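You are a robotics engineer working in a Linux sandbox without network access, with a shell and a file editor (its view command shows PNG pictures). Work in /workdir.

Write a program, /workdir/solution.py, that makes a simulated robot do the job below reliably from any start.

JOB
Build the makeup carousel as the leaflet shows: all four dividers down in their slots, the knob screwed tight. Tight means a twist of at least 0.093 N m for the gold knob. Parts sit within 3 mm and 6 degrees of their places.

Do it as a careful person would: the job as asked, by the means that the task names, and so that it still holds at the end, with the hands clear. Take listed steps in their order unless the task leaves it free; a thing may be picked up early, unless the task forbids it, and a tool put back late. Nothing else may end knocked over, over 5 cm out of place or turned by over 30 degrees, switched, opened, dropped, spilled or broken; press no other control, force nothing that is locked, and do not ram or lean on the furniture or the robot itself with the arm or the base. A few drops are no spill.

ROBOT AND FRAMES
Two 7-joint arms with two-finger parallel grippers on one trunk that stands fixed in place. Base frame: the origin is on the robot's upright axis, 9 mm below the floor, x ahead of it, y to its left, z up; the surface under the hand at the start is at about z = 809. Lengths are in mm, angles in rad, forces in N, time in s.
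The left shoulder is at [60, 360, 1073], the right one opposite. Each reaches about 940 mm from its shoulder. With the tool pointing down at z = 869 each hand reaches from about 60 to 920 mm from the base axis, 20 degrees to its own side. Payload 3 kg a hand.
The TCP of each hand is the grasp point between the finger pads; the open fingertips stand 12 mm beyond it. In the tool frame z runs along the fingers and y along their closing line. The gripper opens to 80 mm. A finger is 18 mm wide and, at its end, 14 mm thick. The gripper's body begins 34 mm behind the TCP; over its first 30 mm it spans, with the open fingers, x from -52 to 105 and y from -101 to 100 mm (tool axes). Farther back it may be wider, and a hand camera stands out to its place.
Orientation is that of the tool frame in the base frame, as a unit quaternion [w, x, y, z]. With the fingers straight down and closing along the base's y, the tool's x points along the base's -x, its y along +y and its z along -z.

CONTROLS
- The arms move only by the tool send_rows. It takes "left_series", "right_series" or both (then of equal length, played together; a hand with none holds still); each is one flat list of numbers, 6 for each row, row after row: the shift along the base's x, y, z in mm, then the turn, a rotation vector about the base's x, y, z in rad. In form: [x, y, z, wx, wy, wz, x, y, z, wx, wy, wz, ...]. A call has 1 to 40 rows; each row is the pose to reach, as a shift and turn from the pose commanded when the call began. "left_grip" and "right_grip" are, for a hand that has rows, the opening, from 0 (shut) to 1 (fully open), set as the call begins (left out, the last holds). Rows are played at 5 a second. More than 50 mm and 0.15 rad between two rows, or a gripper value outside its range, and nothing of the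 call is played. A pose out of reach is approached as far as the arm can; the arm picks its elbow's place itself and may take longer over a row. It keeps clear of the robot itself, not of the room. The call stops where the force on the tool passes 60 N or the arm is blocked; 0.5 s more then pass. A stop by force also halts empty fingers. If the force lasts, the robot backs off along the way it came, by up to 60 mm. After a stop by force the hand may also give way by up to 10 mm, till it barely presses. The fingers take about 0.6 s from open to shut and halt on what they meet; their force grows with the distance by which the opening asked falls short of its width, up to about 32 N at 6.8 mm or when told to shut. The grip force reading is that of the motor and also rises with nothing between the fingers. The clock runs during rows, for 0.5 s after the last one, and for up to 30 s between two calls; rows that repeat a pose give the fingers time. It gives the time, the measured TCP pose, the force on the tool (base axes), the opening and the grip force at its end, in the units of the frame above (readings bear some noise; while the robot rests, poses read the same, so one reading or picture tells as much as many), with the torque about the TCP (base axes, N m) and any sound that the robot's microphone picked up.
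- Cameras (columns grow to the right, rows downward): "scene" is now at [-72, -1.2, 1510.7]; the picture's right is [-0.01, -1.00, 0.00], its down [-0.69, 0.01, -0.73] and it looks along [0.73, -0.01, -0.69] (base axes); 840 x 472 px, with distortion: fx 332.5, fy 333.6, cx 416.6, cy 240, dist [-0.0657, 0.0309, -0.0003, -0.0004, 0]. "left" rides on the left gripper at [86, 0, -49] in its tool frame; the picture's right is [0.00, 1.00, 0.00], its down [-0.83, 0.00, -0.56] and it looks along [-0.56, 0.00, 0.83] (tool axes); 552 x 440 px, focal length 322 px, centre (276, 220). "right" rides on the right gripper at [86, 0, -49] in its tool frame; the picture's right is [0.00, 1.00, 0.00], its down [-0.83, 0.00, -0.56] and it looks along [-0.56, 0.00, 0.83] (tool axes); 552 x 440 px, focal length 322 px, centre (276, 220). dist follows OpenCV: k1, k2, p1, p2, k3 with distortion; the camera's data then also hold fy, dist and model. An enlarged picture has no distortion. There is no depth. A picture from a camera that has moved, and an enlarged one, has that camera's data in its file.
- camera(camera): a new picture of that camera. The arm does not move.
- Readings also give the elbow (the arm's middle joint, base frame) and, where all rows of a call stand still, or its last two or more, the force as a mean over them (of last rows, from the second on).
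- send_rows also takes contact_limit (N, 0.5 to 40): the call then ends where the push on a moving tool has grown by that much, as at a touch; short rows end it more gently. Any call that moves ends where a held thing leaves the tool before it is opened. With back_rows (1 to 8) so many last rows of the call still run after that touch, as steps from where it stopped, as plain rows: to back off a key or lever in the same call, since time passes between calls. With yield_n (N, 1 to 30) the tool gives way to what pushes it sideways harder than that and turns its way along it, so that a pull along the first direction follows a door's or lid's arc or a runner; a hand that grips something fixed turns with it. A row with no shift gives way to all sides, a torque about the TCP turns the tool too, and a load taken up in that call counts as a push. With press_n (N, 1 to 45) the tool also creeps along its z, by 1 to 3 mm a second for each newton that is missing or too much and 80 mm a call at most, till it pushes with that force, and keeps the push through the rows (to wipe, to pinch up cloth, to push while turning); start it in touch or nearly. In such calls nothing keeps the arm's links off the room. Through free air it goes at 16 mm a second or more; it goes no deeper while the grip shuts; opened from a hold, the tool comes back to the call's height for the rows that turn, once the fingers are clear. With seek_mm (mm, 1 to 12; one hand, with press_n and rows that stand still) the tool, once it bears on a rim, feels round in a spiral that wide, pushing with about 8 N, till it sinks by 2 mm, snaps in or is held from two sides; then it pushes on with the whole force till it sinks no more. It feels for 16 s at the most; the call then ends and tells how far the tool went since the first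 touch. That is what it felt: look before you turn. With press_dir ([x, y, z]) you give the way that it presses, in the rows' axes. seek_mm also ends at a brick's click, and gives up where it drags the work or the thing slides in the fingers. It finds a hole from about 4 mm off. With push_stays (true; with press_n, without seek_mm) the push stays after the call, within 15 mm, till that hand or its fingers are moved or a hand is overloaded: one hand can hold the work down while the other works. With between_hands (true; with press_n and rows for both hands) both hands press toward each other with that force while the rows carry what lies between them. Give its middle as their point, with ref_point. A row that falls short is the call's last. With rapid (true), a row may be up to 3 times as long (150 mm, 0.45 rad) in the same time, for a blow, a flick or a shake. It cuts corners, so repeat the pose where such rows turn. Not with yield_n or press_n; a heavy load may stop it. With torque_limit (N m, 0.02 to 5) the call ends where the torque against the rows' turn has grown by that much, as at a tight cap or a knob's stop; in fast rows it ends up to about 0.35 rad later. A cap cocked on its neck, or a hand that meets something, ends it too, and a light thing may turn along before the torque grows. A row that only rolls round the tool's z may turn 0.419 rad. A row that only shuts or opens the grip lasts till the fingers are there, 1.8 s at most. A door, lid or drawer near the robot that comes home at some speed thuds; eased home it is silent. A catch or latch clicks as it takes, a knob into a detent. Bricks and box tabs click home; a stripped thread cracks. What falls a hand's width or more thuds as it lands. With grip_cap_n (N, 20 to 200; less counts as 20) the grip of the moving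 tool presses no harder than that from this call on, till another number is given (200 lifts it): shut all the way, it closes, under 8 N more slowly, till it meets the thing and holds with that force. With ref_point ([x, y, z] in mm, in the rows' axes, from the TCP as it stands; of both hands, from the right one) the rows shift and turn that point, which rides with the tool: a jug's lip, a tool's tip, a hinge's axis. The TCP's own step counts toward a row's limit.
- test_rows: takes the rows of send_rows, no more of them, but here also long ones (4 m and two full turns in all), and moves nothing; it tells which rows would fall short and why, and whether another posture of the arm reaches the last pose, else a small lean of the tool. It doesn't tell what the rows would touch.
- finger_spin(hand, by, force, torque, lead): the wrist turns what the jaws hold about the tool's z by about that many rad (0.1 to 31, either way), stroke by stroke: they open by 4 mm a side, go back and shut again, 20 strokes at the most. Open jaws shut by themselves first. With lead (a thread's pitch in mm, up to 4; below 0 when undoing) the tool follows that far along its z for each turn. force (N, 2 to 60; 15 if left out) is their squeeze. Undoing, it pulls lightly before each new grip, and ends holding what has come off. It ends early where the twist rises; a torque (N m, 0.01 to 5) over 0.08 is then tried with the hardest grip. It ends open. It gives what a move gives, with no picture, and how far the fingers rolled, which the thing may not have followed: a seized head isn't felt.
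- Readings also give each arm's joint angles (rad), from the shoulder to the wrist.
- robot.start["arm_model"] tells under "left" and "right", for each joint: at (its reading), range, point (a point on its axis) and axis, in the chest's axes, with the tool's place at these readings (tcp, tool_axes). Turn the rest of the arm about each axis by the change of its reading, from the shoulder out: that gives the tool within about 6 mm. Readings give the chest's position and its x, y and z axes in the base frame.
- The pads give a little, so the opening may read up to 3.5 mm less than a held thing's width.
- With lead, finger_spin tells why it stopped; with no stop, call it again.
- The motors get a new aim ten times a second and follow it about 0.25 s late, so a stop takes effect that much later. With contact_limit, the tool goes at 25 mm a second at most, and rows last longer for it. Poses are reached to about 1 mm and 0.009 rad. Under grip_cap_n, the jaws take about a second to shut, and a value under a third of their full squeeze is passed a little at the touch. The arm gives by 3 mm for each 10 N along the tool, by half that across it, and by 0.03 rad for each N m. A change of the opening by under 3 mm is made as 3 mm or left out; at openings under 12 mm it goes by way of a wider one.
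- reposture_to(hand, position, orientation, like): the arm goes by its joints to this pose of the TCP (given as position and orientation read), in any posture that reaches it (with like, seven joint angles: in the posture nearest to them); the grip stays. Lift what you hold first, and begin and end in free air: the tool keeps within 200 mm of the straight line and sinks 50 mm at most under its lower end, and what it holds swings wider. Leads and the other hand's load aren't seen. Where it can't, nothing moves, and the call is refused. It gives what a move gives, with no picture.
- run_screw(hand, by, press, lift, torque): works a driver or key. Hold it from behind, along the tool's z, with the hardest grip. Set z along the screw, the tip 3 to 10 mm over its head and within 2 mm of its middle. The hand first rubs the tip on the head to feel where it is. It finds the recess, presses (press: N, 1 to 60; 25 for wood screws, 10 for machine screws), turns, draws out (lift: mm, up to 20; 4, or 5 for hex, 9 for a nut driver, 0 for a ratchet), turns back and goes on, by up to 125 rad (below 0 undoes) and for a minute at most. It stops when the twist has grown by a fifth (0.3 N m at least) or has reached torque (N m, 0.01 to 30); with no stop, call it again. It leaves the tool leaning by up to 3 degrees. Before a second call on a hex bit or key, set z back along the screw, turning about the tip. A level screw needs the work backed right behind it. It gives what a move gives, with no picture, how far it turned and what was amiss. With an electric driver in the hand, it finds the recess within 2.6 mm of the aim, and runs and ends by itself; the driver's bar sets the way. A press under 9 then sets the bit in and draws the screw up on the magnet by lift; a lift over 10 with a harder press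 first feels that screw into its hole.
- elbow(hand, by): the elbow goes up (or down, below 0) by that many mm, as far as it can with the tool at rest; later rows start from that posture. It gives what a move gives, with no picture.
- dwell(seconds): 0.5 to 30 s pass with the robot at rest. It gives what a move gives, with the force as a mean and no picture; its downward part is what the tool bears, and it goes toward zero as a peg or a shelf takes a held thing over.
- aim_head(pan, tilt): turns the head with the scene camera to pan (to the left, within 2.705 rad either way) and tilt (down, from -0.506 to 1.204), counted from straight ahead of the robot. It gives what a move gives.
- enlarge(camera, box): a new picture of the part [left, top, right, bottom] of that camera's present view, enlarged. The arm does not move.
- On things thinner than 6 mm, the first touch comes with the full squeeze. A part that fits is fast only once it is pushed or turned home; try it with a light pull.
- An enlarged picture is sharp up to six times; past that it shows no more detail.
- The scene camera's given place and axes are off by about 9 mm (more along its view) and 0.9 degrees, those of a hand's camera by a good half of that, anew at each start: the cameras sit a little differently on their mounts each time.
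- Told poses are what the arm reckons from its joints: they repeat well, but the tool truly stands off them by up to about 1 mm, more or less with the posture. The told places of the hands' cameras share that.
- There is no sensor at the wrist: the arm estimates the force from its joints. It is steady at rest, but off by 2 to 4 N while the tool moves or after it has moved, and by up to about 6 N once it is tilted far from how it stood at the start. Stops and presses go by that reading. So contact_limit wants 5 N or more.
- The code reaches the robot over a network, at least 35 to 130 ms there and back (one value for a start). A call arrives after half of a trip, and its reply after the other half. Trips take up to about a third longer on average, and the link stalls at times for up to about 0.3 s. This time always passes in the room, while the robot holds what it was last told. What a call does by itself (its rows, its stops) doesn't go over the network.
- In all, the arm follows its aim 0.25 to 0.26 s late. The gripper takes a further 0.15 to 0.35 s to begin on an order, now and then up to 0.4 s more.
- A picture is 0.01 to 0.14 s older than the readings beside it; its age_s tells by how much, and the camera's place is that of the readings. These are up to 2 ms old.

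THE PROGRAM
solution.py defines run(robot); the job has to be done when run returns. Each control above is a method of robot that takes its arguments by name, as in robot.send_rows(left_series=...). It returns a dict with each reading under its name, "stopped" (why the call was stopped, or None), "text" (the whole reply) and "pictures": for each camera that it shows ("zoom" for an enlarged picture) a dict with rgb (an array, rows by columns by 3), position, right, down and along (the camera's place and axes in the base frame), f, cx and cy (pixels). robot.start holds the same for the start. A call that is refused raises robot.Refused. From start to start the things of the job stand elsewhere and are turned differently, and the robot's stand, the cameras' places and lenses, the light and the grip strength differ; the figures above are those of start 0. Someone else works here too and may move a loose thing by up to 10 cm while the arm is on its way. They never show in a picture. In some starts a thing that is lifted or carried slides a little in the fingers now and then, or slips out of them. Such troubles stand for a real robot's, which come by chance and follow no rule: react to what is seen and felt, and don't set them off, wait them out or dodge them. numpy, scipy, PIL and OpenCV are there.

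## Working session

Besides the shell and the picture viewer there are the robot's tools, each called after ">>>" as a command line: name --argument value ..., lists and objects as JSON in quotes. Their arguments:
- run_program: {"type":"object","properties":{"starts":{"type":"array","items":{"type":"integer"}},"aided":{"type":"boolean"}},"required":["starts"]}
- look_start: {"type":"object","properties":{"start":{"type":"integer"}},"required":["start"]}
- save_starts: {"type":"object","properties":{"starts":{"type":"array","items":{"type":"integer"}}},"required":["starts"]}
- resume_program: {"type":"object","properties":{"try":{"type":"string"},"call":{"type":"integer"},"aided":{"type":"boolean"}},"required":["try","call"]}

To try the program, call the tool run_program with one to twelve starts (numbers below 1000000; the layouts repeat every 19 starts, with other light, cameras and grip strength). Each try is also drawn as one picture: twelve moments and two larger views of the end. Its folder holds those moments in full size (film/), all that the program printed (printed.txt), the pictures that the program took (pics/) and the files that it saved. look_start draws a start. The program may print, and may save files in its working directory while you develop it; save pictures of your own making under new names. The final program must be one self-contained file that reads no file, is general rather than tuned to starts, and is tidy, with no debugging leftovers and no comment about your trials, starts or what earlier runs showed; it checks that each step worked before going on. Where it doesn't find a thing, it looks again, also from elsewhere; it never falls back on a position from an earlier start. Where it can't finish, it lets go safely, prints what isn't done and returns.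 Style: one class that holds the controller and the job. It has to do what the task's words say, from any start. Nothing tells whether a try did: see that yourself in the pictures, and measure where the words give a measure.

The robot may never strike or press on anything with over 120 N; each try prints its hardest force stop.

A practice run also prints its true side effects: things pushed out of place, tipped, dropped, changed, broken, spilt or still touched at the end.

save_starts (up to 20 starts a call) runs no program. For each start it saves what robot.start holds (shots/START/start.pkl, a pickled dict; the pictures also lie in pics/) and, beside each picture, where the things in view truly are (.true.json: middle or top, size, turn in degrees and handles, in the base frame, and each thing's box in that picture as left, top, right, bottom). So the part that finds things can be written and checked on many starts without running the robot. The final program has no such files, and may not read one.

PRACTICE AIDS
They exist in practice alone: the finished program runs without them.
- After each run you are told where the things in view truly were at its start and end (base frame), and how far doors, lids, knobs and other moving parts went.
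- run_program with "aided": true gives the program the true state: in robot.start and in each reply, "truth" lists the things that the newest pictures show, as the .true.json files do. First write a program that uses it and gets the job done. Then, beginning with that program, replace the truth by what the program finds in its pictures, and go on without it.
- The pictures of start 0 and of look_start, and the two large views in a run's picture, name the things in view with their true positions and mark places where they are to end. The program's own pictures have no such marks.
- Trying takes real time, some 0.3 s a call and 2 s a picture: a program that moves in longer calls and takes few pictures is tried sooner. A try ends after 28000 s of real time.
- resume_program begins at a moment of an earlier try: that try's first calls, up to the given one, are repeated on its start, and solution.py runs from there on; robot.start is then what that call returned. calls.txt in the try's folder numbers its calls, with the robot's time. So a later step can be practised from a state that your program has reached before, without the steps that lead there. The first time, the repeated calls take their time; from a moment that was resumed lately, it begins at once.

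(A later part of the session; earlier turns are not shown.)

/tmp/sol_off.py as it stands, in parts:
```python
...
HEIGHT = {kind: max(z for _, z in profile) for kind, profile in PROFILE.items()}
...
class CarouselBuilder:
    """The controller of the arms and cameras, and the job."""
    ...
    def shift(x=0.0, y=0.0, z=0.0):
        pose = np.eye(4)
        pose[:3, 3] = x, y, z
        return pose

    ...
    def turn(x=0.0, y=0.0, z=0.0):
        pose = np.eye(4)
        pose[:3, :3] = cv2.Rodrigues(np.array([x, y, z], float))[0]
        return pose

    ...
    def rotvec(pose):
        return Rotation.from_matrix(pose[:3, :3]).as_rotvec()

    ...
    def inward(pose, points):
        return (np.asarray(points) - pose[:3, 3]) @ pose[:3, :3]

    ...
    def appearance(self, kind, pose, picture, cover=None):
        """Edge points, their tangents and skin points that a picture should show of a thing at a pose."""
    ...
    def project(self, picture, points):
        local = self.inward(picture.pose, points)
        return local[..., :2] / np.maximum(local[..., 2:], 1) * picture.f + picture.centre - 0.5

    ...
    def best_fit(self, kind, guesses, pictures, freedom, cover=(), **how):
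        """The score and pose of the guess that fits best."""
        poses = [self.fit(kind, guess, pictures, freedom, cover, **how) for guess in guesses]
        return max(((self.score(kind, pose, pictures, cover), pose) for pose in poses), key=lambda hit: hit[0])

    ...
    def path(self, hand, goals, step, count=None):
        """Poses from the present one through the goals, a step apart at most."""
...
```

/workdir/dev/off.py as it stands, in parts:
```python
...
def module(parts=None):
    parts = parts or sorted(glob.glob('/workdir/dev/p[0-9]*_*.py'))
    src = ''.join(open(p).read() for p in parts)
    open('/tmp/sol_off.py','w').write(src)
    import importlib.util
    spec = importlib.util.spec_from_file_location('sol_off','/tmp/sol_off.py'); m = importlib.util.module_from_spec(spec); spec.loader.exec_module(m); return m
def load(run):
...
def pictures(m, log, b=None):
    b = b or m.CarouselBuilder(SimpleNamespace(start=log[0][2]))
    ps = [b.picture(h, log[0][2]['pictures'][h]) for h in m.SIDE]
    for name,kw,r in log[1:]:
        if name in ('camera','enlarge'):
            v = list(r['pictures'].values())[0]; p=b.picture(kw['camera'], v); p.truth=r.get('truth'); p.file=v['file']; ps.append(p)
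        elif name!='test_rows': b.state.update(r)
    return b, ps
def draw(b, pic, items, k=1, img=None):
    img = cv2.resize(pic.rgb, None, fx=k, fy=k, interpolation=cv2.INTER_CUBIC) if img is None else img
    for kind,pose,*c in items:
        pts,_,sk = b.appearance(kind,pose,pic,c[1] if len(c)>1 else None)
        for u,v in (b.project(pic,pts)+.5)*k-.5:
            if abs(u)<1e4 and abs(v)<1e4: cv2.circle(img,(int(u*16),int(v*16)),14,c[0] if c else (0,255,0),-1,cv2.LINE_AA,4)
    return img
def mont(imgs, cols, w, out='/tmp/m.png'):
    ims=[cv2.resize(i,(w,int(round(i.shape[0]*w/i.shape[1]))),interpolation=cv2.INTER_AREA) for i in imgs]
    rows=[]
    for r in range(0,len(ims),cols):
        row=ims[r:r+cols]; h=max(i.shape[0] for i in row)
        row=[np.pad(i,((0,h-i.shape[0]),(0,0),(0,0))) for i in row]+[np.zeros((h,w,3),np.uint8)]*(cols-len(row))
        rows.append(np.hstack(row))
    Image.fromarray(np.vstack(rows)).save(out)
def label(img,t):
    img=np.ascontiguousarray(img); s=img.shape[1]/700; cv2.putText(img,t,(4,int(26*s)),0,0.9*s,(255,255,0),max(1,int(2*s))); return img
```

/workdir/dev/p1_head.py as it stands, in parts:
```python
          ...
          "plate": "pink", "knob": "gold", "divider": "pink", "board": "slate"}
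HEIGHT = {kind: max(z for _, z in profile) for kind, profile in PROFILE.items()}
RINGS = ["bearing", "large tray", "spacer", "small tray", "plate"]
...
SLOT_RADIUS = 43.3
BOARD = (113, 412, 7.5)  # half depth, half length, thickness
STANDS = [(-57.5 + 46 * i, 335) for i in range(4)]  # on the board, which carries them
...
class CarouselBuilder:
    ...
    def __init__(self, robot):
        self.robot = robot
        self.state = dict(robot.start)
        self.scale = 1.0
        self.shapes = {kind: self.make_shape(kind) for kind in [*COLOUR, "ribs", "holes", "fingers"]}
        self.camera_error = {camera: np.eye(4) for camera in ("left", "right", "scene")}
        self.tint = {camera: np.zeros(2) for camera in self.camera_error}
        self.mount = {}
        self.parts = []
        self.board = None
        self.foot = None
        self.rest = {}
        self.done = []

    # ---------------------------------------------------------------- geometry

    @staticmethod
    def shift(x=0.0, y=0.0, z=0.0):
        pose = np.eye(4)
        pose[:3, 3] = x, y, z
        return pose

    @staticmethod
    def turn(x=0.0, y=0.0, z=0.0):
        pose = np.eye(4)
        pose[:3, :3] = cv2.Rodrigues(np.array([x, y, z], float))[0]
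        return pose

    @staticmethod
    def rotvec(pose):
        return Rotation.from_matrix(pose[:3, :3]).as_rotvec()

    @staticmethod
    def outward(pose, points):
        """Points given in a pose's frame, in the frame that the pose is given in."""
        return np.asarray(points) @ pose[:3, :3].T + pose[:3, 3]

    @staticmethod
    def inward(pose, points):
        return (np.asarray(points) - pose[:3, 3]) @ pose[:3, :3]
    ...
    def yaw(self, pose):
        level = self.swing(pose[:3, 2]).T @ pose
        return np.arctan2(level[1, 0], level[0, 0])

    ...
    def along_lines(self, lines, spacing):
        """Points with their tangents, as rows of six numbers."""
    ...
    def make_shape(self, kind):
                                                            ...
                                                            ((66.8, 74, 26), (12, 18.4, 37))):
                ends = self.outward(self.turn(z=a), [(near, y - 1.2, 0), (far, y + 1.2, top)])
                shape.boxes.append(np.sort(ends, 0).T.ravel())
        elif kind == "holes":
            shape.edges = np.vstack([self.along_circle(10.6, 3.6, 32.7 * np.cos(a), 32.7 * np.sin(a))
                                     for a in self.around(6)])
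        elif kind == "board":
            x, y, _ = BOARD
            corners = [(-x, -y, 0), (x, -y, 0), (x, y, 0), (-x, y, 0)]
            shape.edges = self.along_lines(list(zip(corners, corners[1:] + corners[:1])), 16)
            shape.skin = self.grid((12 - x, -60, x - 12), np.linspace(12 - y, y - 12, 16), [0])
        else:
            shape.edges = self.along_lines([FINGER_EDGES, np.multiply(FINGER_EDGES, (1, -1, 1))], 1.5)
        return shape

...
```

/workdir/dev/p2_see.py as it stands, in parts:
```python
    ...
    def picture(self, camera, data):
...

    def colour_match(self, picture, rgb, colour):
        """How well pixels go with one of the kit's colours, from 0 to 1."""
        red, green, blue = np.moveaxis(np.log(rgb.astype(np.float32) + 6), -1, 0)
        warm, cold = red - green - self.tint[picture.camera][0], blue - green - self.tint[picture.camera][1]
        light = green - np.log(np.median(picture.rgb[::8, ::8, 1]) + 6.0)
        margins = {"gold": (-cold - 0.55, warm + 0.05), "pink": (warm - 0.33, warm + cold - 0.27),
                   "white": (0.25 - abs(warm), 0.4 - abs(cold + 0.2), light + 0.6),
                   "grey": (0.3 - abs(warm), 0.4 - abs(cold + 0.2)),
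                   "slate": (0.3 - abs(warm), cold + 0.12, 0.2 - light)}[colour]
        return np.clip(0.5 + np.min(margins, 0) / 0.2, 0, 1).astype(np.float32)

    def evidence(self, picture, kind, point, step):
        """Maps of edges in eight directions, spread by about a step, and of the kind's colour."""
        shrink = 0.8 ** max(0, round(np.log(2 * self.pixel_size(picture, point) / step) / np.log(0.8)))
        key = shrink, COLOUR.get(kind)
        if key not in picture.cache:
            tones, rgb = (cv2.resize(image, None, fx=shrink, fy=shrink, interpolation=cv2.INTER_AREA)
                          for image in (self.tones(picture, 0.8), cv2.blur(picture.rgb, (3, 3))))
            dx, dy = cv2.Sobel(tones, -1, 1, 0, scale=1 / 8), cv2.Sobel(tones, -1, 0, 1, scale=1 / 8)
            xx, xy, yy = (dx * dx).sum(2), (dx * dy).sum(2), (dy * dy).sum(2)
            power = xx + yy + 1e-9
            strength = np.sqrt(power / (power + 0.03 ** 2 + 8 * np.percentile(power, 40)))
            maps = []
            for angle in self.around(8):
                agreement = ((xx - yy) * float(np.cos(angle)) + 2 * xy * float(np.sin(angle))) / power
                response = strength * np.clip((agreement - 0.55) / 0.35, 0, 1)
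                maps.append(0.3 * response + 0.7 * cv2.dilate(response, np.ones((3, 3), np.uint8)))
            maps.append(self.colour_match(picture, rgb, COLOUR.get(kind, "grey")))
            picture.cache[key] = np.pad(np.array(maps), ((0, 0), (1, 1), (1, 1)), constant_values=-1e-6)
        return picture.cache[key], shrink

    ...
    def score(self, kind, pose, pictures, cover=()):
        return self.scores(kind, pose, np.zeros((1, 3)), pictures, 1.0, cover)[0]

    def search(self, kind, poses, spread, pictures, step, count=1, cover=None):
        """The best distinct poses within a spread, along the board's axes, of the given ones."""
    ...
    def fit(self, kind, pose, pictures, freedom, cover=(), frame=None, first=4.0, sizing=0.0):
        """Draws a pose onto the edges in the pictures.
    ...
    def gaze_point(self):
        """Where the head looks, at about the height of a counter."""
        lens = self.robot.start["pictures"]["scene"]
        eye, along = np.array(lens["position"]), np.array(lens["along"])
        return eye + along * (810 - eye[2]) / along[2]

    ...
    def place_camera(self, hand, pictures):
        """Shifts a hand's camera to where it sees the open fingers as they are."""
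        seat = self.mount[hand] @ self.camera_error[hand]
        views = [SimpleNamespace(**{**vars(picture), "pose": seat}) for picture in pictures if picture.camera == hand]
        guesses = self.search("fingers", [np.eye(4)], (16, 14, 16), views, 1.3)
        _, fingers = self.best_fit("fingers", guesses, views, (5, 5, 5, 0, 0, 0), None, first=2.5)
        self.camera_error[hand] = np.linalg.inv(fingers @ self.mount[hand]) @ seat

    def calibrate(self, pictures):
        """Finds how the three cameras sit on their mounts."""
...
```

View /tmp/m.png

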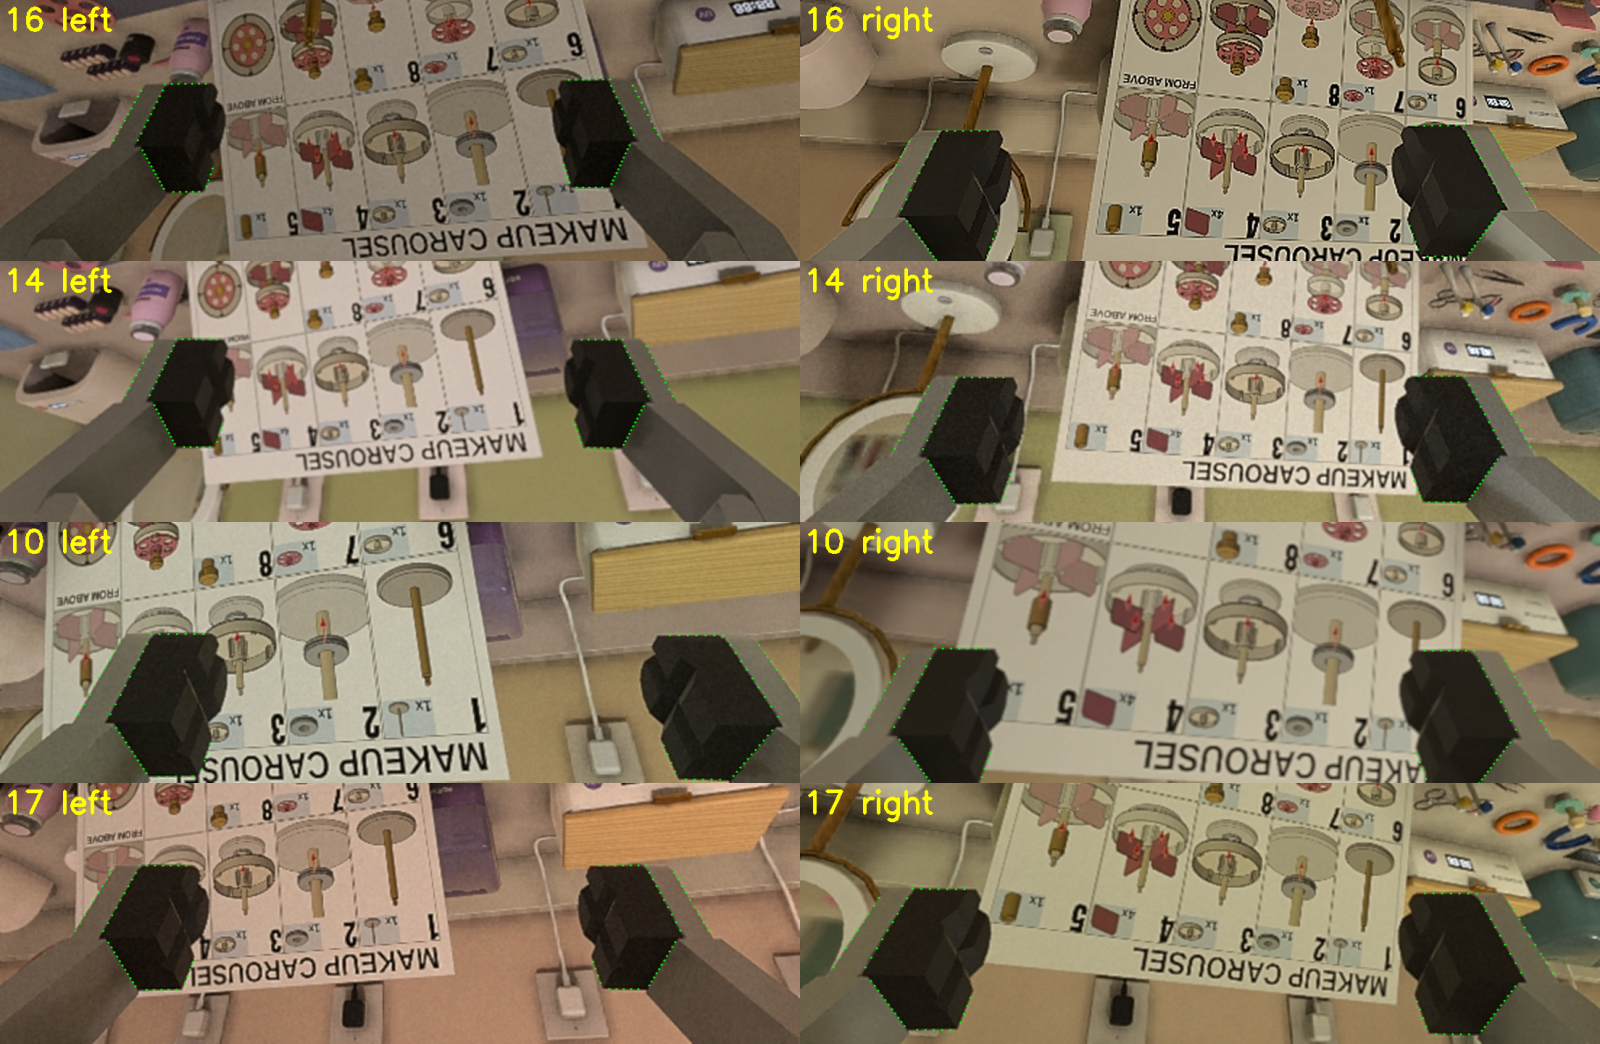

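```bash
cd /workdir && sed -i 's/(16, 14, 16), views, 1.3/(22, 16, 28), views, 1.3/' dev/p2_see.py && cat > /tmp/t2.py <<'EOF'
import sys; sys.path.insert(0,'/workdir/dev')
from off import *
import time
m=module(); ims=[]; cal={}
for s in (0,1,5,6,7,8,10,12,14,16,17):
    run=f'013_start{s}' if s else '012_start0'
    log=load(run); b,ps=pictures(m,log); t=time.time(); b.calibrate(ps[:12]); cal[run]=(b.camera_error,b.mount)
    print(s, round(time.time()-t,1), [np.r_[e[:3,3],1000*b.rotvec(e)].round(1).tolist() for e in b.camera_error.values()][:2], b.gaze_point().round())
    ims.append(label(ps[12].rgb,str(s)))
pickle.dump(cal,open('/workdir/dev/cal.pkl','wb'))
mont(ims,3,620)
print(log[0][2]['truth'][0], log[0][2]['truth'][6])
EOF
python3 /tmp/t2.py
```

```text
0 2.2 [[4.2, 0.4, -1.2, 5.5, 10.3, -0.1], [-4.2, 3.2, 5.2, 1.8, 7.3, 2.9]] [672. -11. 810.]
1 2.2 [[-0.5, 0.7, -3.5, 0.2, -0.8, 8.2], [-2.5, 1.9, -7.7, 2.4, -3.8, 3.9]] [787. -28. 810.]
5 2.0 [[-1.6, 3.0, 2.4, -4.2, -4.1, 0.3], [0.7, -0.1, 0.9, -2.0, -12.1, -8.6]] [714. -15. 810.]
6 2.1 [[-0.9, -1.5, 0.1, 4.0, 2.8, 4.0], [-0.4, -2.4, 1.8, -6.1, 1.9, -4.8]] [ 545. -177.  810.]
7 2.3 [[-2.2, -4.6, -4.8, -5.4, 1.1, 3.9], [2.1, 4.3, 3.5, 2.3, -0.0, -1.1]] [ 793. -118.  810.]
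8 2.3 [[-1.3, 1.8, -1.7, -8.9, -3.4, 0.2], [-3.5, 3.4, -4.5, -12.5, -2.6, -2.8]] [768.  65. 810.]
10 2.2 [[-5.0, 1.6, 9.9, 7.0, -9.4, 0.3], [-0.9, -3.6, 6.9, -0.4, -0.6, -4.8]] [646. -45. 810.]
12 2.1 [[-2.3, -4.7, -4.9, 7.2, 4.7, -2.9], [-5.2, 2.3, 6.7, -6.4, -8.9, 2.5]] [ 720. -241.  810.]
14 2.3 [[1.3, -0.9, -12.7, -11.5, -2.9, -0.6], [-2.4, -3.8, 1.8, -4.3, 3.0, 0.6]] [762.  63. 810.]
16 2.0 [[3.5, -0.7, -21.0, -2.4, 1.6, 11.1], [-1.0, -5.6, 5.1, -10.7, 7.4, 8.5]] [779.  38. 810.]
17 2.3 [[1.4, 3.1, -0.5, -4.0, 5.2, -1.4], [0.4, 1.5, 10.9, 1.0, 1.1, -10.1]] [ 648. -133.  810.]
{'name': 'carousel foot', 'centre': [605.0, -130.0, 884.0], 'size': [115.0, 115.0, 163.0], 'yaw': 72.0, 'tilt': 0, 'foot_top_z': [802.0, 965.0]} {'name': 'pink divider', 'centre': [564.0, 214.0, 824.0], 'size': [58.0, 3.0, 44.0], 'yaw': -93.0, 'tilt': 0, 'foot_top_z': [802.0, 846.0]}
```

View /tmp/m.png

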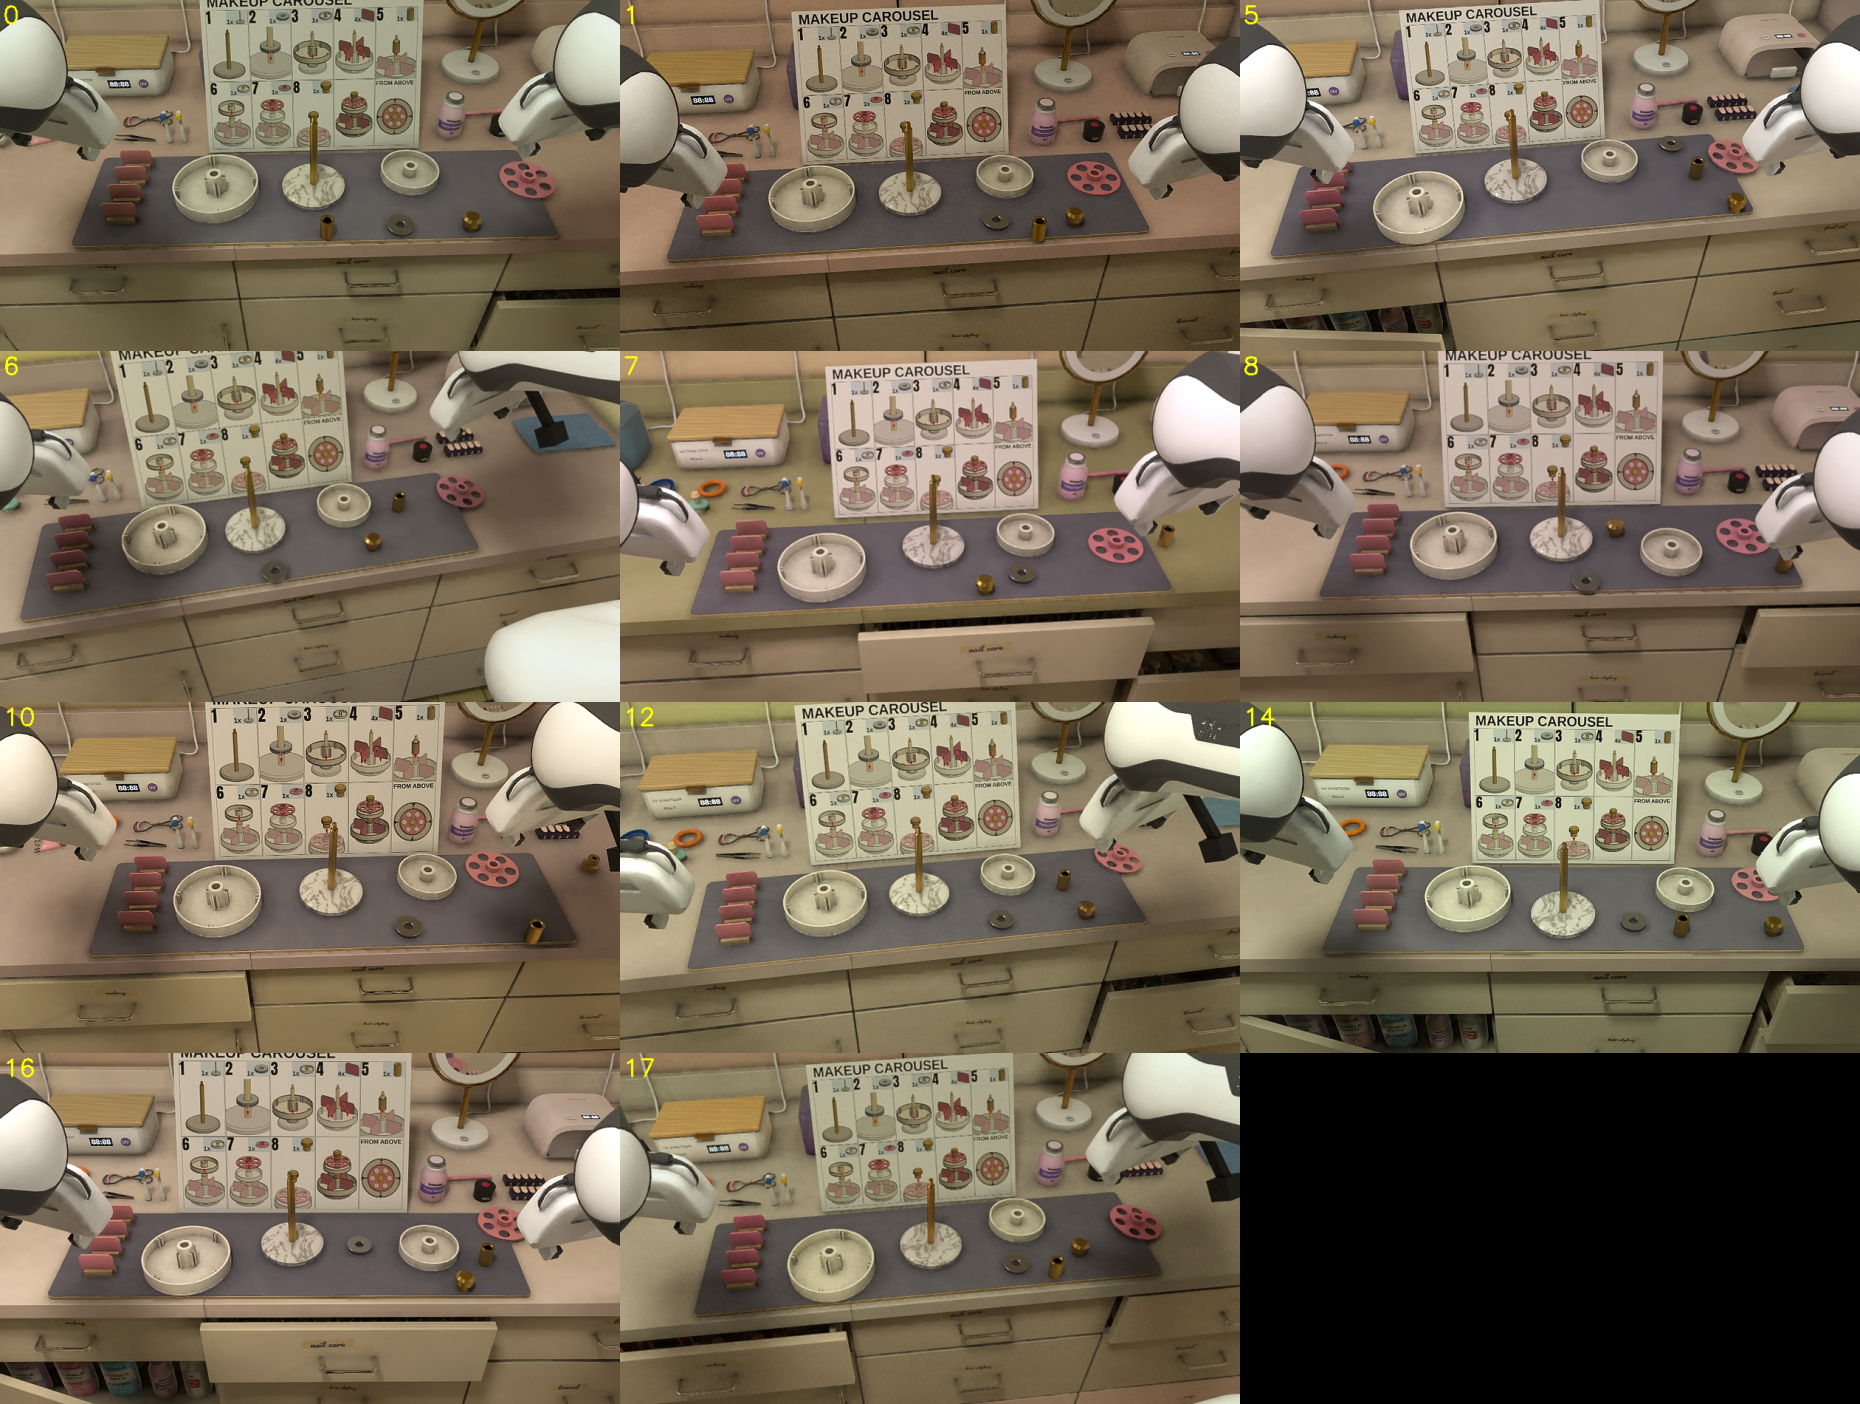

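```bash
cd /workdir && cat >> dev/off.py <<'EOF'
NAMES={'carousel foot':'foot','steel bearing':'bearing','large carousel tray':'large tray','gold spacer':'spacer','small carousel tray':'small tray','pink lipstick plate':'plate','pink divider':'divider','gold knob':'knob'}
DATA=(0,1,5,6,7,8,10,12,14,16,17)
def dataset(m,s):
    run=f'013_start{s}' if s else '012_start0'
    log=load(run); b=m.CarouselBuilder(SimpleNamespace(start=log[0][2]))
    b.camera_error,b.mount=pickle.load(open('/workdir/dev/cal.pkl','rb'))[run]
    b,ps=pictures(m,log,b); T=[]
    for t in log[0][2]['truth']:
        if t['name']=='carousel foot': sc=(t['size'][2]/163.6+t['size'][0]/115)/2
    for t in log[0][2]['truth']:
        if t['name'] in NAMES:
            k=NAMES[t['name']]; T.append((k,b.shift(*t['centre'])@b.turn(z=np.radians(t['yaw']))@b.turn(x=np.pi*(t['tilt']>150))@b.shift(z=-m.HEIGHT.get(k,44)*sc/2)))
    B=[t for n,kw,r in log for t in (r.get('truth') or []) if 'work board' in t['name']][0]
    return b,ps,T,sc,B
EOF
cat > /tmp/t3.py <<'EOF'
import sys; sys.path.insert(0,'/workdir/dev')
from off import *
m=module(); S={}
for s in DATA:
    b,ps,T,sc,B=dataset(m,s); b.scale=sc
    print(s,round(sc,3),B['size'],B['foot_top_z'],end=' | ')
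    bp=b.shift(*B['centre'][:2],T[0][1][2,3])@b.turn(z=np.radians(B['yaw']+90))
    print([b.inward(bp,p[:3,3])[:2].round().tolist() for k,p in T if k=='divider'])
    cover=[SimpleNamespace(kind=k,pose=p,hand=None) for k,p in T]
    for cam in ('left','right','scene'):
        acc={}
        for p in ps:
            if p.camera!=cam: continue
            for k,pose in T+[('board',bp)]:
                sk=b.appearance(k,pose,p,[c for c in cover if c.pose is not pose])[2]; uv=np.rint(b.project(p,sk)).astype(int)
                ok=(uv>=0).all(1)&(uv<p.rgb.shape[1::-1]).all(1)
                c=np.log(cv2.blur(p.rgb,(3,3))[uv[ok,1],uv[ok,0]]+6.)
                acc.setdefault(k,[]).append(np.c_[c[:,0]-c[:,1],c[:,2]-c[:,1],c[:,1]-np.log(np.median(p.rgb[::8,::8,1])+6.),c[:,1]])
        acc={k:np.vstack(v) for k,v in acc.items()}
        ref=np.median(np.vstack([acc['large tray'],acc['small tray'],acc['foot']]),0); refb=np.median(acc['board'],0)
        for k,v in acc.items():
            if len(v)>10: S.setdefault(k,[]).append((np.percentile(v,[25,50,75],axis=0),ref,refb))
np.set_printoptions(precision=2,suppress=True,linewidth=200)
for name,i in (('raw',None),('vs white',1),('vs board',2)):
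    print(name)
    for k,v in S.items():
        a=np.array([x[0]-(0 if i is None else x[i]*[1,1,0,1]) for x in v])
        print('  %-11s'%k,'lo',a[:,0].min(0),'med',a[:,1].min(0),a[:,1].max(0),'hi',a[:,2].max(0))
EOF
python3 /tmp/t3.py
```

```text
0 1.009 [834.0, 229.0, 19.0] [809.0, 828.0] | [[-57.0, 339.0], [-10.0, 339.0], [36.0, 338.0], [83.0, 339.0]]
1 0.998 [821.0, 225.0, 19.0] [805.0, 824.0] | [[-58.0, 333.0], [-13.0, 334.0], [34.0, 334.0], [80.0, 334.0]]
5 1.016 [837.0, 230.0, 19.0] [809.0, 829.0] | [[-58.0, 341.0], [-11.0, 341.0], [36.0, 341.0], [82.0, 340.0]]
6 0.998 [824.0, 226.0, 19.0] [793.0, 813.0] | [[-56.0, 335.0], [-10.0, 335.0], [36.0, 335.0], [82.0, 335.0]]
7 0.991 [818.0, 225.0, 19.0] [797.0, 816.0] | [[-56.0, 332.0], [-10.0, 333.0], [35.0, 332.0], [81.0, 333.0]]
8 1.016 [837.0, 230.0, 19.0] [799.0, 818.0] | [[-57.0, 341.0], [-9.0, 341.0], [37.0, 341.0], [84.0, 340.0]]
10 1.016 [839.0, 230.0, 20.0] [807.0, 827.0] | [[-61.0, 341.0], [-14.0, 342.0], [33.0, 342.0], [80.0, 342.0]]
12 0.965 [799.0, 219.0, 19.0] [796.0, 815.0] | [[-58.0, 324.0], [-14.0, 325.0], [31.0, 325.0], [76.0, 326.0]]
14 0.998 [822.0, 226.0, 19.0] [797.0, 817.0] | [[-58.0, 335.0], [-12.0, 335.0], [33.0, 334.0], [80.0, 335.0]]
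16 0.998 [823.0, 226.0, 19.0] [805.0, 824.0] | [[-54.0, 335.0], [-8.0, 335.0], [38.0, 334.0], [84.0, 334.0]]
17 0.998 [824.0, 226.0, 19.0] [794.0, 813.0] | [[-60.0, 334.0], [-14.0, 335.0], [33.0, 335.0], [79.0, 336.0]]
raw
  foot        lo [-0.01 -0.57 -0.33  4.42] med [ 0.   -0.23  0.07  4.84] [ 0.19 -0.01  0.38  5.16] hi [0.27 0.   0.55 5.33]
  bearing     lo [ 0.   -0.33 -0.66  3.98] med [ 0.01 -0.29 -0.52  4.14] [ 0.21 -0.06  0.03  4.82] hi [0.23 0.02 0.34 5.14]
  large tray  lo [-0.01 -0.33 -0.35  4.35] med [ 0.   -0.29 -0.02  4.62] [ 0.19 -0.09  0.34  5.15] hi [ 0.21 -0.07  0.52  5.33]
  spacer      lo [ 0.16 -1.39 -1.29  3.43] med [ 0.2  -0.96 -0.83  3.83] [ 0.41 -0.39 -0.35  4.46] hi [ 0.42 -0.13 -0.16  4.6 ]
  small tray  lo [-0.01 -0.34 -0.11  4.56] med [ 0.   -0.3   0.06  4.78] [ 0.19 -0.06  0.35  5.15] hi [ 0.21 -0.05  0.48  5.27]
  plate       lo [ 0.2  -0.19 -0.8   3.82] med [ 0.34 -0.16 -0.52  4.14] [ 0.6   0.1  -0.12  4.71] hi [0.63 0.11 0.04 4.85]
  divider     lo [ 0.2  -0.38 -0.99  3.69] med [ 0.28 -0.26 -0.83  3.89] [ 0.61  0.04 -0.25  4.51] hi [ 0.65  0.07 -0.12  4.62]
  knob        lo [ 0.1  -1.24 -0.84  3.83] med [ 0.15 -1.02 -0.66  3.99] [ 0.41 -0.28 -0.14  4.49] hi [ 0.46 -0.16  0.06  4.69]
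  board       lo [ 0.01 -0.13 -0.49  4.13] med [ 0.01 -0.11 -0.38  4.26] [ 0.2   0.11 -0.12  4.64] hi [ 0.21  0.13 -0.03  4.69]
vs white
  foot        lo [-0.03 -0.39 -0.33 -0.5 ] med [-0.02 -0.01  0.07 -0.1 ] [0.01 0.07 0.38 0.11] hi [0.13 0.08 0.55 0.29]
  bearing     lo [-0.04 -0.12 -0.66 -0.93] med [-0.02 -0.05 -0.52 -0.72] [ 0.05  0.1   0.03 -0.27] hi [0.08 0.15 0.34 0.05]
  large tray  lo [-0.03 -0.09 -0.35 -0.52] med [-0.01 -0.03 -0.02 -0.17] [0.01 0.   0.34 0.1 ] hi [0.08 0.03 0.52 0.27]
  spacer      lo [ 0.09 -1.18 -1.29 -1.48] med [ 0.15 -0.75 -0.83 -1.08] [ 0.24 -0.26 -0.35 -0.57] hi [ 0.29  0.06 -0.16 -0.35]
  small tray  lo [-0.01 -0.06 -0.11 -0.34] med [-0.01 -0.02  0.06 -0.16] [0.01 0.01 0.35 0.12] hi [0.02 0.02 0.48 0.23]
  plate       lo [ 0.2  -0.03 -0.8  -1.17] med [ 0.31 -0.01 -0.52 -0.85] [ 0.54  0.21 -0.12 -0.36] hi [ 0.57  0.24  0.04 -0.25]
  divider     lo [ 0.15 -0.19 -0.99 -1.27] med [ 0.19 -0.06 -0.83 -1.12] [ 0.55  0.27 -0.25 -0.54] hi [ 0.56  0.29 -0.12 -0.43]
  knob        lo [ 0.07 -1.04 -0.84 -1.16] med [ 0.13 -0.81 -0.66 -0.97] [ 0.27 -0.12 -0.14 -0.31] hi [ 0.3   0.02  0.06 -0.1 ]
  board       lo [-0.02  0.13 -0.49 -0.71] med [-0.01  0.14 -0.38 -0.61] [ 0.02  0.19 -0.12 -0.38] hi [ 0.03  0.2  -0.03 -0.33]
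vs board
  foot        lo [-0.04 -0.53 -0.33  0.  ] med [-0.03 -0.18  0.07  0.41] [ 0.01 -0.1   0.38  0.64] hi [ 0.15 -0.08  0.55  0.82]
  bearing     lo [-0.04 -0.3  -0.66 -0.49] med [-0.02 -0.21 -0.52 -0.28] [ 0.04 -0.06  0.03  0.23] hi [ 0.07 -0.01  0.34  0.55]
  large tray  lo [-0.04 -0.28 -0.35 -0.09] med [-0.02 -0.22 -0.02  0.26] [ 0.02 -0.14  0.34  0.67] hi [ 0.07 -0.12  0.52  0.81]
  spacer      lo [ 0.09 -1.36 -1.29 -1.03] med [ 0.14 -0.93 -0.83 -0.64] [ 0.23 -0.43 -0.35 -0.1 ] hi [ 0.28 -0.1  -0.16  0.18]
  small tray  lo [-0.02 -0.24 -0.11  0.1 ] med [-0.02 -0.2   0.06  0.3 ] [ 0.01 -0.13  0.35  0.61] hi [ 0.03 -0.12  0.48  0.75]
  plate       lo [ 0.19 -0.19 -0.8  -0.58] med [ 0.3  -0.17 -0.52 -0.26] [ 0.54  0.03 -0.12  0.21] hi [0.57 0.04 0.04 0.3 ]
  divider     lo [ 0.15 -0.37 -0.99 -0.77] med [ 0.19 -0.21 -0.83 -0.62] [ 0.55  0.08 -0.25 -0.05] hi [ 0.56  0.1  -0.12  0.05]
  knob        lo [ 0.07 -1.21 -0.84 -0.62] med [ 0.12 -0.99 -0.66 -0.47] [ 0.25 -0.28 -0.14  0.13] hi [ 0.29 -0.12  0.06  0.33]
  board       lo [-0.01 -0.04 -0.49 -0.15] med [ 0.    0.   -0.38  0.  ] [ 0.    0.   -0.12  0.  ] hi [ 0.02  0.01 -0.03  0.11]
```

```bash
cd /workdir && python3 - <<'EOF'
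import re
p='dev/p2_see.py'; s=open(p).read()
a=s.index('    def colour_match'); e=s.index('    def evidence')
s=s[:a]+'''    @staticmethod
    def hues(rgb):
        """How warm, how cold and how light pixels are."""
        red, green, blue = np.moveaxis(np.log(rgb.astype(np.float32) + 6), -1, 0)
        return np.stack([red - green, blue - green, green], -1)

    def colour_match(self, picture, rgb, colour):
        """How well pixels go with one of the kit's colours, from 0 to 1, judged against the board's."""
        warm, cold, light = np.moveaxis(self.hues(rgb) - self.tint[picture.camera], -1, 0)
        margins = {"gold": (-cold - 0.3, warm), "pink": (warm - 0.13, warm + cold + 0.15),
                   "white": (0.15 - abs(warm), 0.25 - abs(cold + 0.2), light + 0.05),
                   "grey": (0.15 - abs(warm), 0.25 - abs(cold + 0.15), 0.5 - light),
                   "slate": (0.25 - abs(warm), 0.2 - abs(cold), 0.4 - abs(light))}[colour]
        return np.clip(0.5 + np.min(margins, 0) / 0.12, 0, 1).astype(np.float32)

'''+s[e:]
open(p,'w').write(s)
p='dev/p1_head.py'; s=open(p).read()
s=s.replace('self.tint = {camera: np.zeros(2) for camera in self.camera_error}','self.tint = {camera: self.hues(np.array(SLATE)) for camera in self.camera_error}')
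s=s.replace('HEIGHT = {','SLATE = (89, 80, 80)\nHEIGHT = {')
open(p,'w').write(s)
EOF
cat > /tmp/t4.py <<'EOF'
import sys,time; sys.path.insert(0,'/workdir/dev')
from off import *
m=module(); np.set_printoptions(precision=2,suppress=True,linewidth=200); ims=[]
for s in DATA:
    b,ps,T,sc,B=dataset(m,s); t=time.time()
    g=b.gaze_point(); scene=ps[12]
    poses=[b.shift(*g)@b.turn(z=a) for a in np.arange(-.25,.251,.025)]
    G=b.search('board',poses,(200,200,0),[scene],9,count=3,cover=()); t1=time.time()-t
    pics=[scene]+ps[2:10]; res=[]
    for q in G:
        b.scale=1.; q=b.fit('board',q,pics,(20,20,15,0,0,.03),first=16,sizing=.03); res.append((b.score('board',q,pics),q,b.scale))
    sc_,q,b.scale=max(res,key=lambda r:r[0])
    print(s,round(t1,1),round(time.time()-t,1),np.array([r[0] for r in res]),q[:3,3]-[*B['centre'][:2],T[0][1][2,3]],round(np.degrees(b.yaw(q))-B['yaw']-90,1),round(b.scale,4),round(B['size'][0]/824,4))
    if s in (6,7): ims+= [draw(b,p,[('board',q)]) for p in (scene,ps[4],ps[5])]
mont(ims,3,600)
EOF
python3 /tmp/t4.py
```

```text
0 0.2 1.1 [0.79 0.31 0.31] [ 0.77  0.31 -1.  ] -0.3 1.0048 1.0121
1 0.2 1.1 [0.75 0.59 0.59] [ 0.8  -1.33 -0.72] 0.0 0.9921 0.9964
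5 0.2 1.1 [0.75 0.67 0.68] [-0.8 15.5 -2.6] -0.0 1.0095 1.0158
6 0.2 1.1 [0.73 0.61 0.65] [ -6.43 -14.79   1.  ] -0.2 1.0316 1.0
7 0.2 1.1 [0.8  0.26 0.27] [0.29 3.47 0.5 ] -0.2 0.9827 0.9927
8 0.2 1.1 [0.85 0.68 0.63] [ 1.82  1.43 -1.21] -0.3 1.0123 1.0158
10 0.2 1.1 [0.81 0.71 0.7 ] [ 0.65  0.78 -0.54] 0.4 1.0133 1.0182
12 0.2 1.1 [0.79 0.85 0.35] [ 0.2   2.76 -1.36] 0.3 0.9627 0.9697
14 0.2 1.1 [0.72 0.52 0.52] [ 2.09 -0.83 -3.83] 0.2 0.9976 0.9976
16 0.2 1.1 [0.75 0.67 0.6 ] [ 1.56 10.64 -4.29] -0.6 1.0261 0.9988
17 0.2 1.0 [0.55 0.46 0.27] [ -8.05 -21.02  -0.04] 0.3 1.0484 1.0
```

View /tmp/m.png

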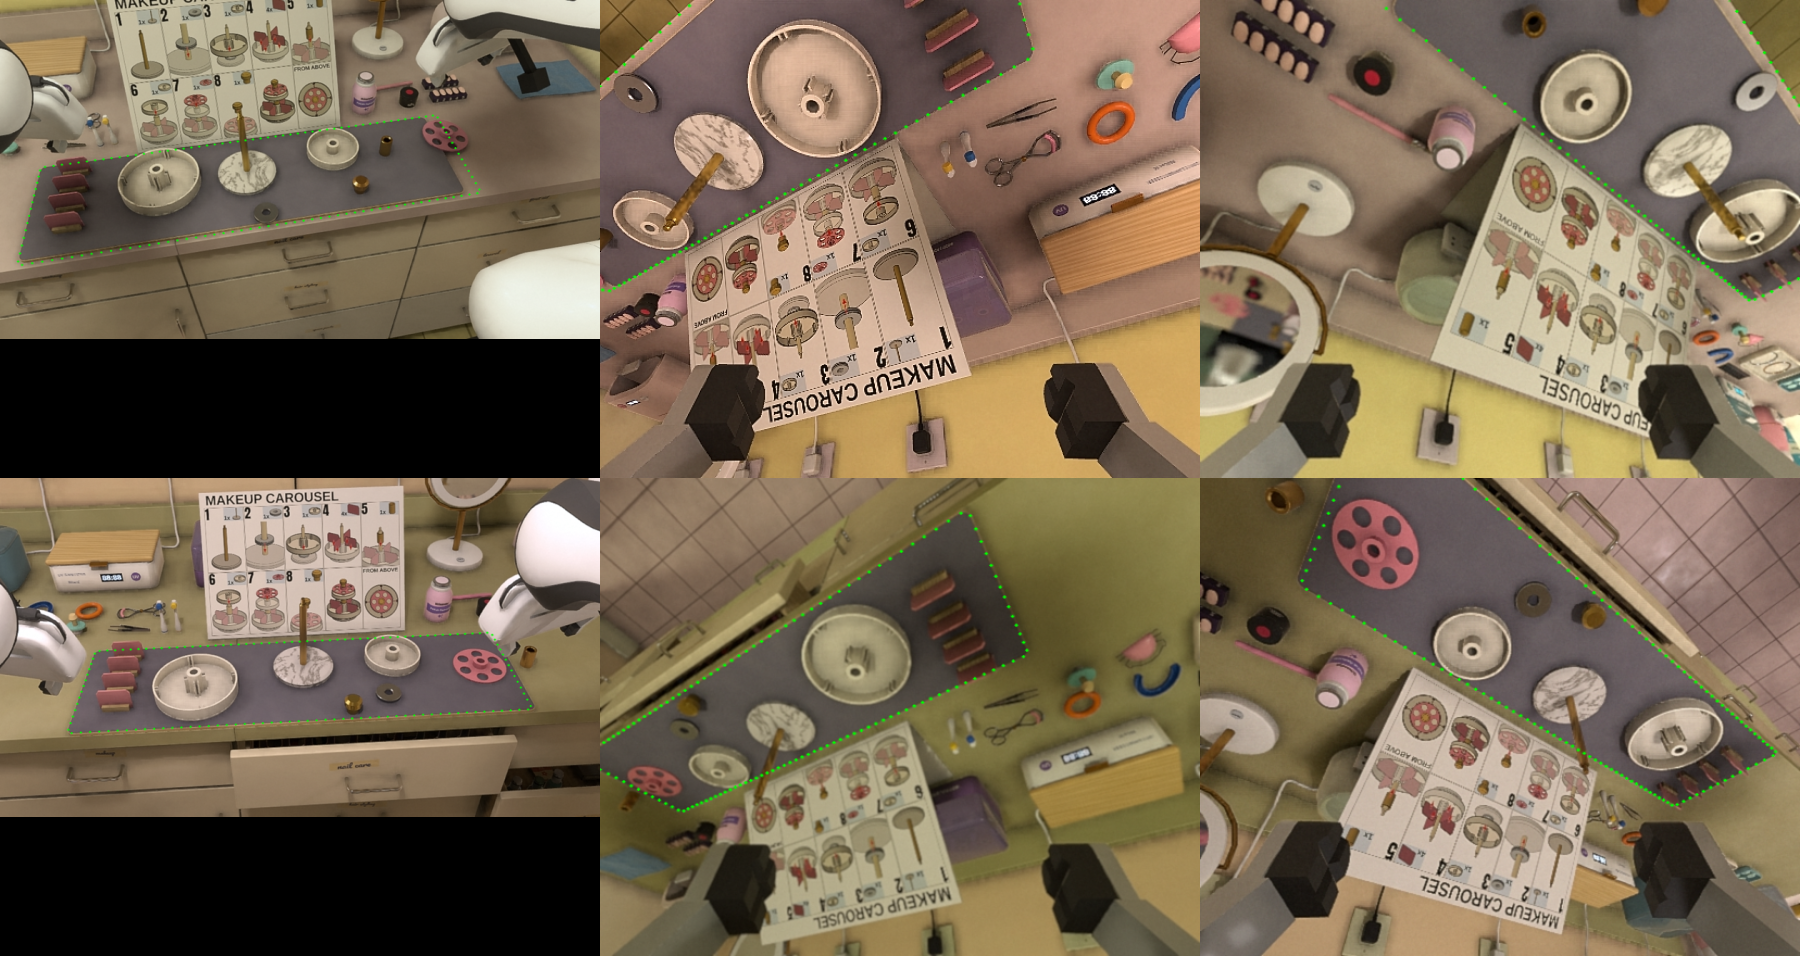

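```bash
cd /workdir && python3 - <<'EOF'
p='dev/p1_head.py'; s=open(p).read()
s=s.replace('''            corners = [(-x, -y, 0), (x, -y, 0), (x, y, 0), (-x, y, 0)]
            shape.edges = self.along_lines(list(zip(corners, corners[1:] + corners[:1])), 16)
''','''            sides = self.along_lines([((a, -y, 0), (a, y, 0)) for a in (-x, x)], 24)
            shape.edges = np.vstack([sides, self.along_lines([((-x, a, 0), (x, a, 0)) for a in (-y, y)], 9)])
''').replace('BOARD = (113, 412, 7.5)','BOARD = (112, 410.5, 7.5)')
open(p,'w').write(s)
EOF
cat > /tmp/t5.py <<'EOF'
import sys,time; sys.path.insert(0,'/workdir/dev')
from off import *
m=module(); np.set_printoptions(precision=2,suppress=True,linewidth=200); ims=[]; out={}
for s in DATA:
    b,ps,T,sc,B=dataset(m,s); t=time.time(); TT=dict(T)
    g=b.gaze_point(); scene=ps[12]
    poses=[b.shift(*g)@b.turn(z=a) for a in np.arange(-.25,.251,.025)]
    G=b.search('board',poses,(200,200,0),[scene],9,count=3,cover=())
    pics=[scene]+ps[2:10]
    _,b.board=b.best_fit('board',G,pics,(20,20,15,0,0,.03),first=16)
    for cam in b.tint:
        v=[]
        for p in pics:
            if p.camera==cam:
                uv=np.rint(b.project(p,b.appearance('board',b.board,p,())[2])).astype(int); uv=uv[((uv>=0)&(uv<p.rgb.shape[1::-1])).all(1)]
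                v.append(b.hues(cv2.blur(p.rgb,(5,5))[uv[:,1],uv[:,0]])); p.cache.clear()
        b.tint[cam]=np.median(np.vstack(v),0)
    print(s,'rough',b.board[:3,3]-[*B['centre'][:2],T[0][1][2,3]],end=' ')
    zs=[]
    for k in ('large tray','foot'):
        G=b.search(k,[b.board],(160,450,0),[scene],5,count=2)
        G=[b.search(k,[q],(20,12,16),pics,4)[0] for q in G]
        v,q=b.best_fit(k,G,pics,(8,8,8,0,0,0)); q=b.fit(k,q,pics,(3,3,3,0,0,0),sizing=.03); zs.append(q[2,3])
        print(k[0],round(b.score(k,q,pics),2),q[:3,3]-TT[k][:3,3],round(b.scale/(B['size'][0]/824),4),end=' ')
    b.board[2,3]=np.mean(zs)
    G=b.search('board',[b.board@b.turn(z=a) for a in np.arange(-.03,.031,.006)],(20,40,0),pics,3)
    v,b.board=b.best_fit('board',G,pics,(5,5,0,0,0,.01))
    print('B',round(v,2),b.board[:2,3]-B['centre'][:2],round(time.time()-t,1))
    out[s]=(b.board,b.scale,b.tint)
pickle.dump(out,open('/workdir/dev/board.pkl','wb'))
EOF
python3 /tmp/t5.py
```

```text
0 rough [-0.98  2.81  2.02] l 0.9 [ 0.75 -0.9  -0.54] 1.0053 f 0.79 [ 0.32 -1.26 -0.5 ] 0.9999 B 0.79 [ 0.29 -1.5 ] 3.9
1 rough [ 0.57 -2.93 -0.28] l 0.88 [ 0.06 -1.97 -0.06] 1.0017 f 0.81 [-0.16 -1.71  0.74] 0.999 B 0.8 [-0.45 -1.49] 3.6
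5 rough [-3.96 13.98  1.51] l 0.9 [-0.07  1.02 -0.69] 1.0034 f 0.78 [ 0.64  0.46 -1.46] 1.0024 B 0.78 [-0.47  1.03] 3.8
6 rough [ 0.1  -0.33 -0.27] l 0.9 [ 0.24 -0.05  0.6 ] 0.9997 f 0.79 [ 0.44 -0.69 -0.23] 1.0005 B 0.81 [-0.13 -0.57] 4.0
7 rough [ 1.94  2.26 -1.58] l 0.9 [0.97 0.52 0.76] 1.0075 f 0.82 [ 1.39  1.14 -0.27] 1.0054 B 0.8 [-0.05  2.3 ] 3.8
8 rough [-2.57  5.9   3.32] l 0.9 [-0.32  1.02  1.18] 1.0016 f 0.84 [0.16 0.87 0.05] 1.0023 B 0.82 [0.34 0.39] 3.7
10 rough [-2.13  7.28  4.34] l 0.9 [0.3  0.12 0.66] 1.0026 f 0.82 [-0.38 -0.01 -0.09] 1.0029 B 0.78 [ 0.27 -0.81] 3.8
12 rough [ -5.79 -11.    -0.08] l 0.9 [-0.19  0.71 -0.11] 1.0029 f 0.82 [-0.16  1.09 -0.94] 1.0008 B 0.84 [-0.54  0.77] 3.6
14 rough [ 0.91 -0.23 -2.28] l 0.88 [ 1.38 -0.52 -2.53] 1.0083 f 0.78 [ 0.85 -0.94 -2.58] 1.0062 B 0.69 [ 1.27 -1.49] 3.6
16 rough [ 0.91 -0.74 -0.35] l 0.89 [-0.03 -0.41  0.5 ] 1.0006 f 0.81 [-0.84  0.02  1.05] 0.9962 B 0.76 [-0.46  0.09] 3.7
17 rough [ 0.04  0.2  -0.61] l 0.91 [0.53 0.42 0.33] 1.0021 f 0.82 [-0.15 -0.04 -0.65] 1.0026 B 0.75 [-0.51 -0.93] 3.8
```

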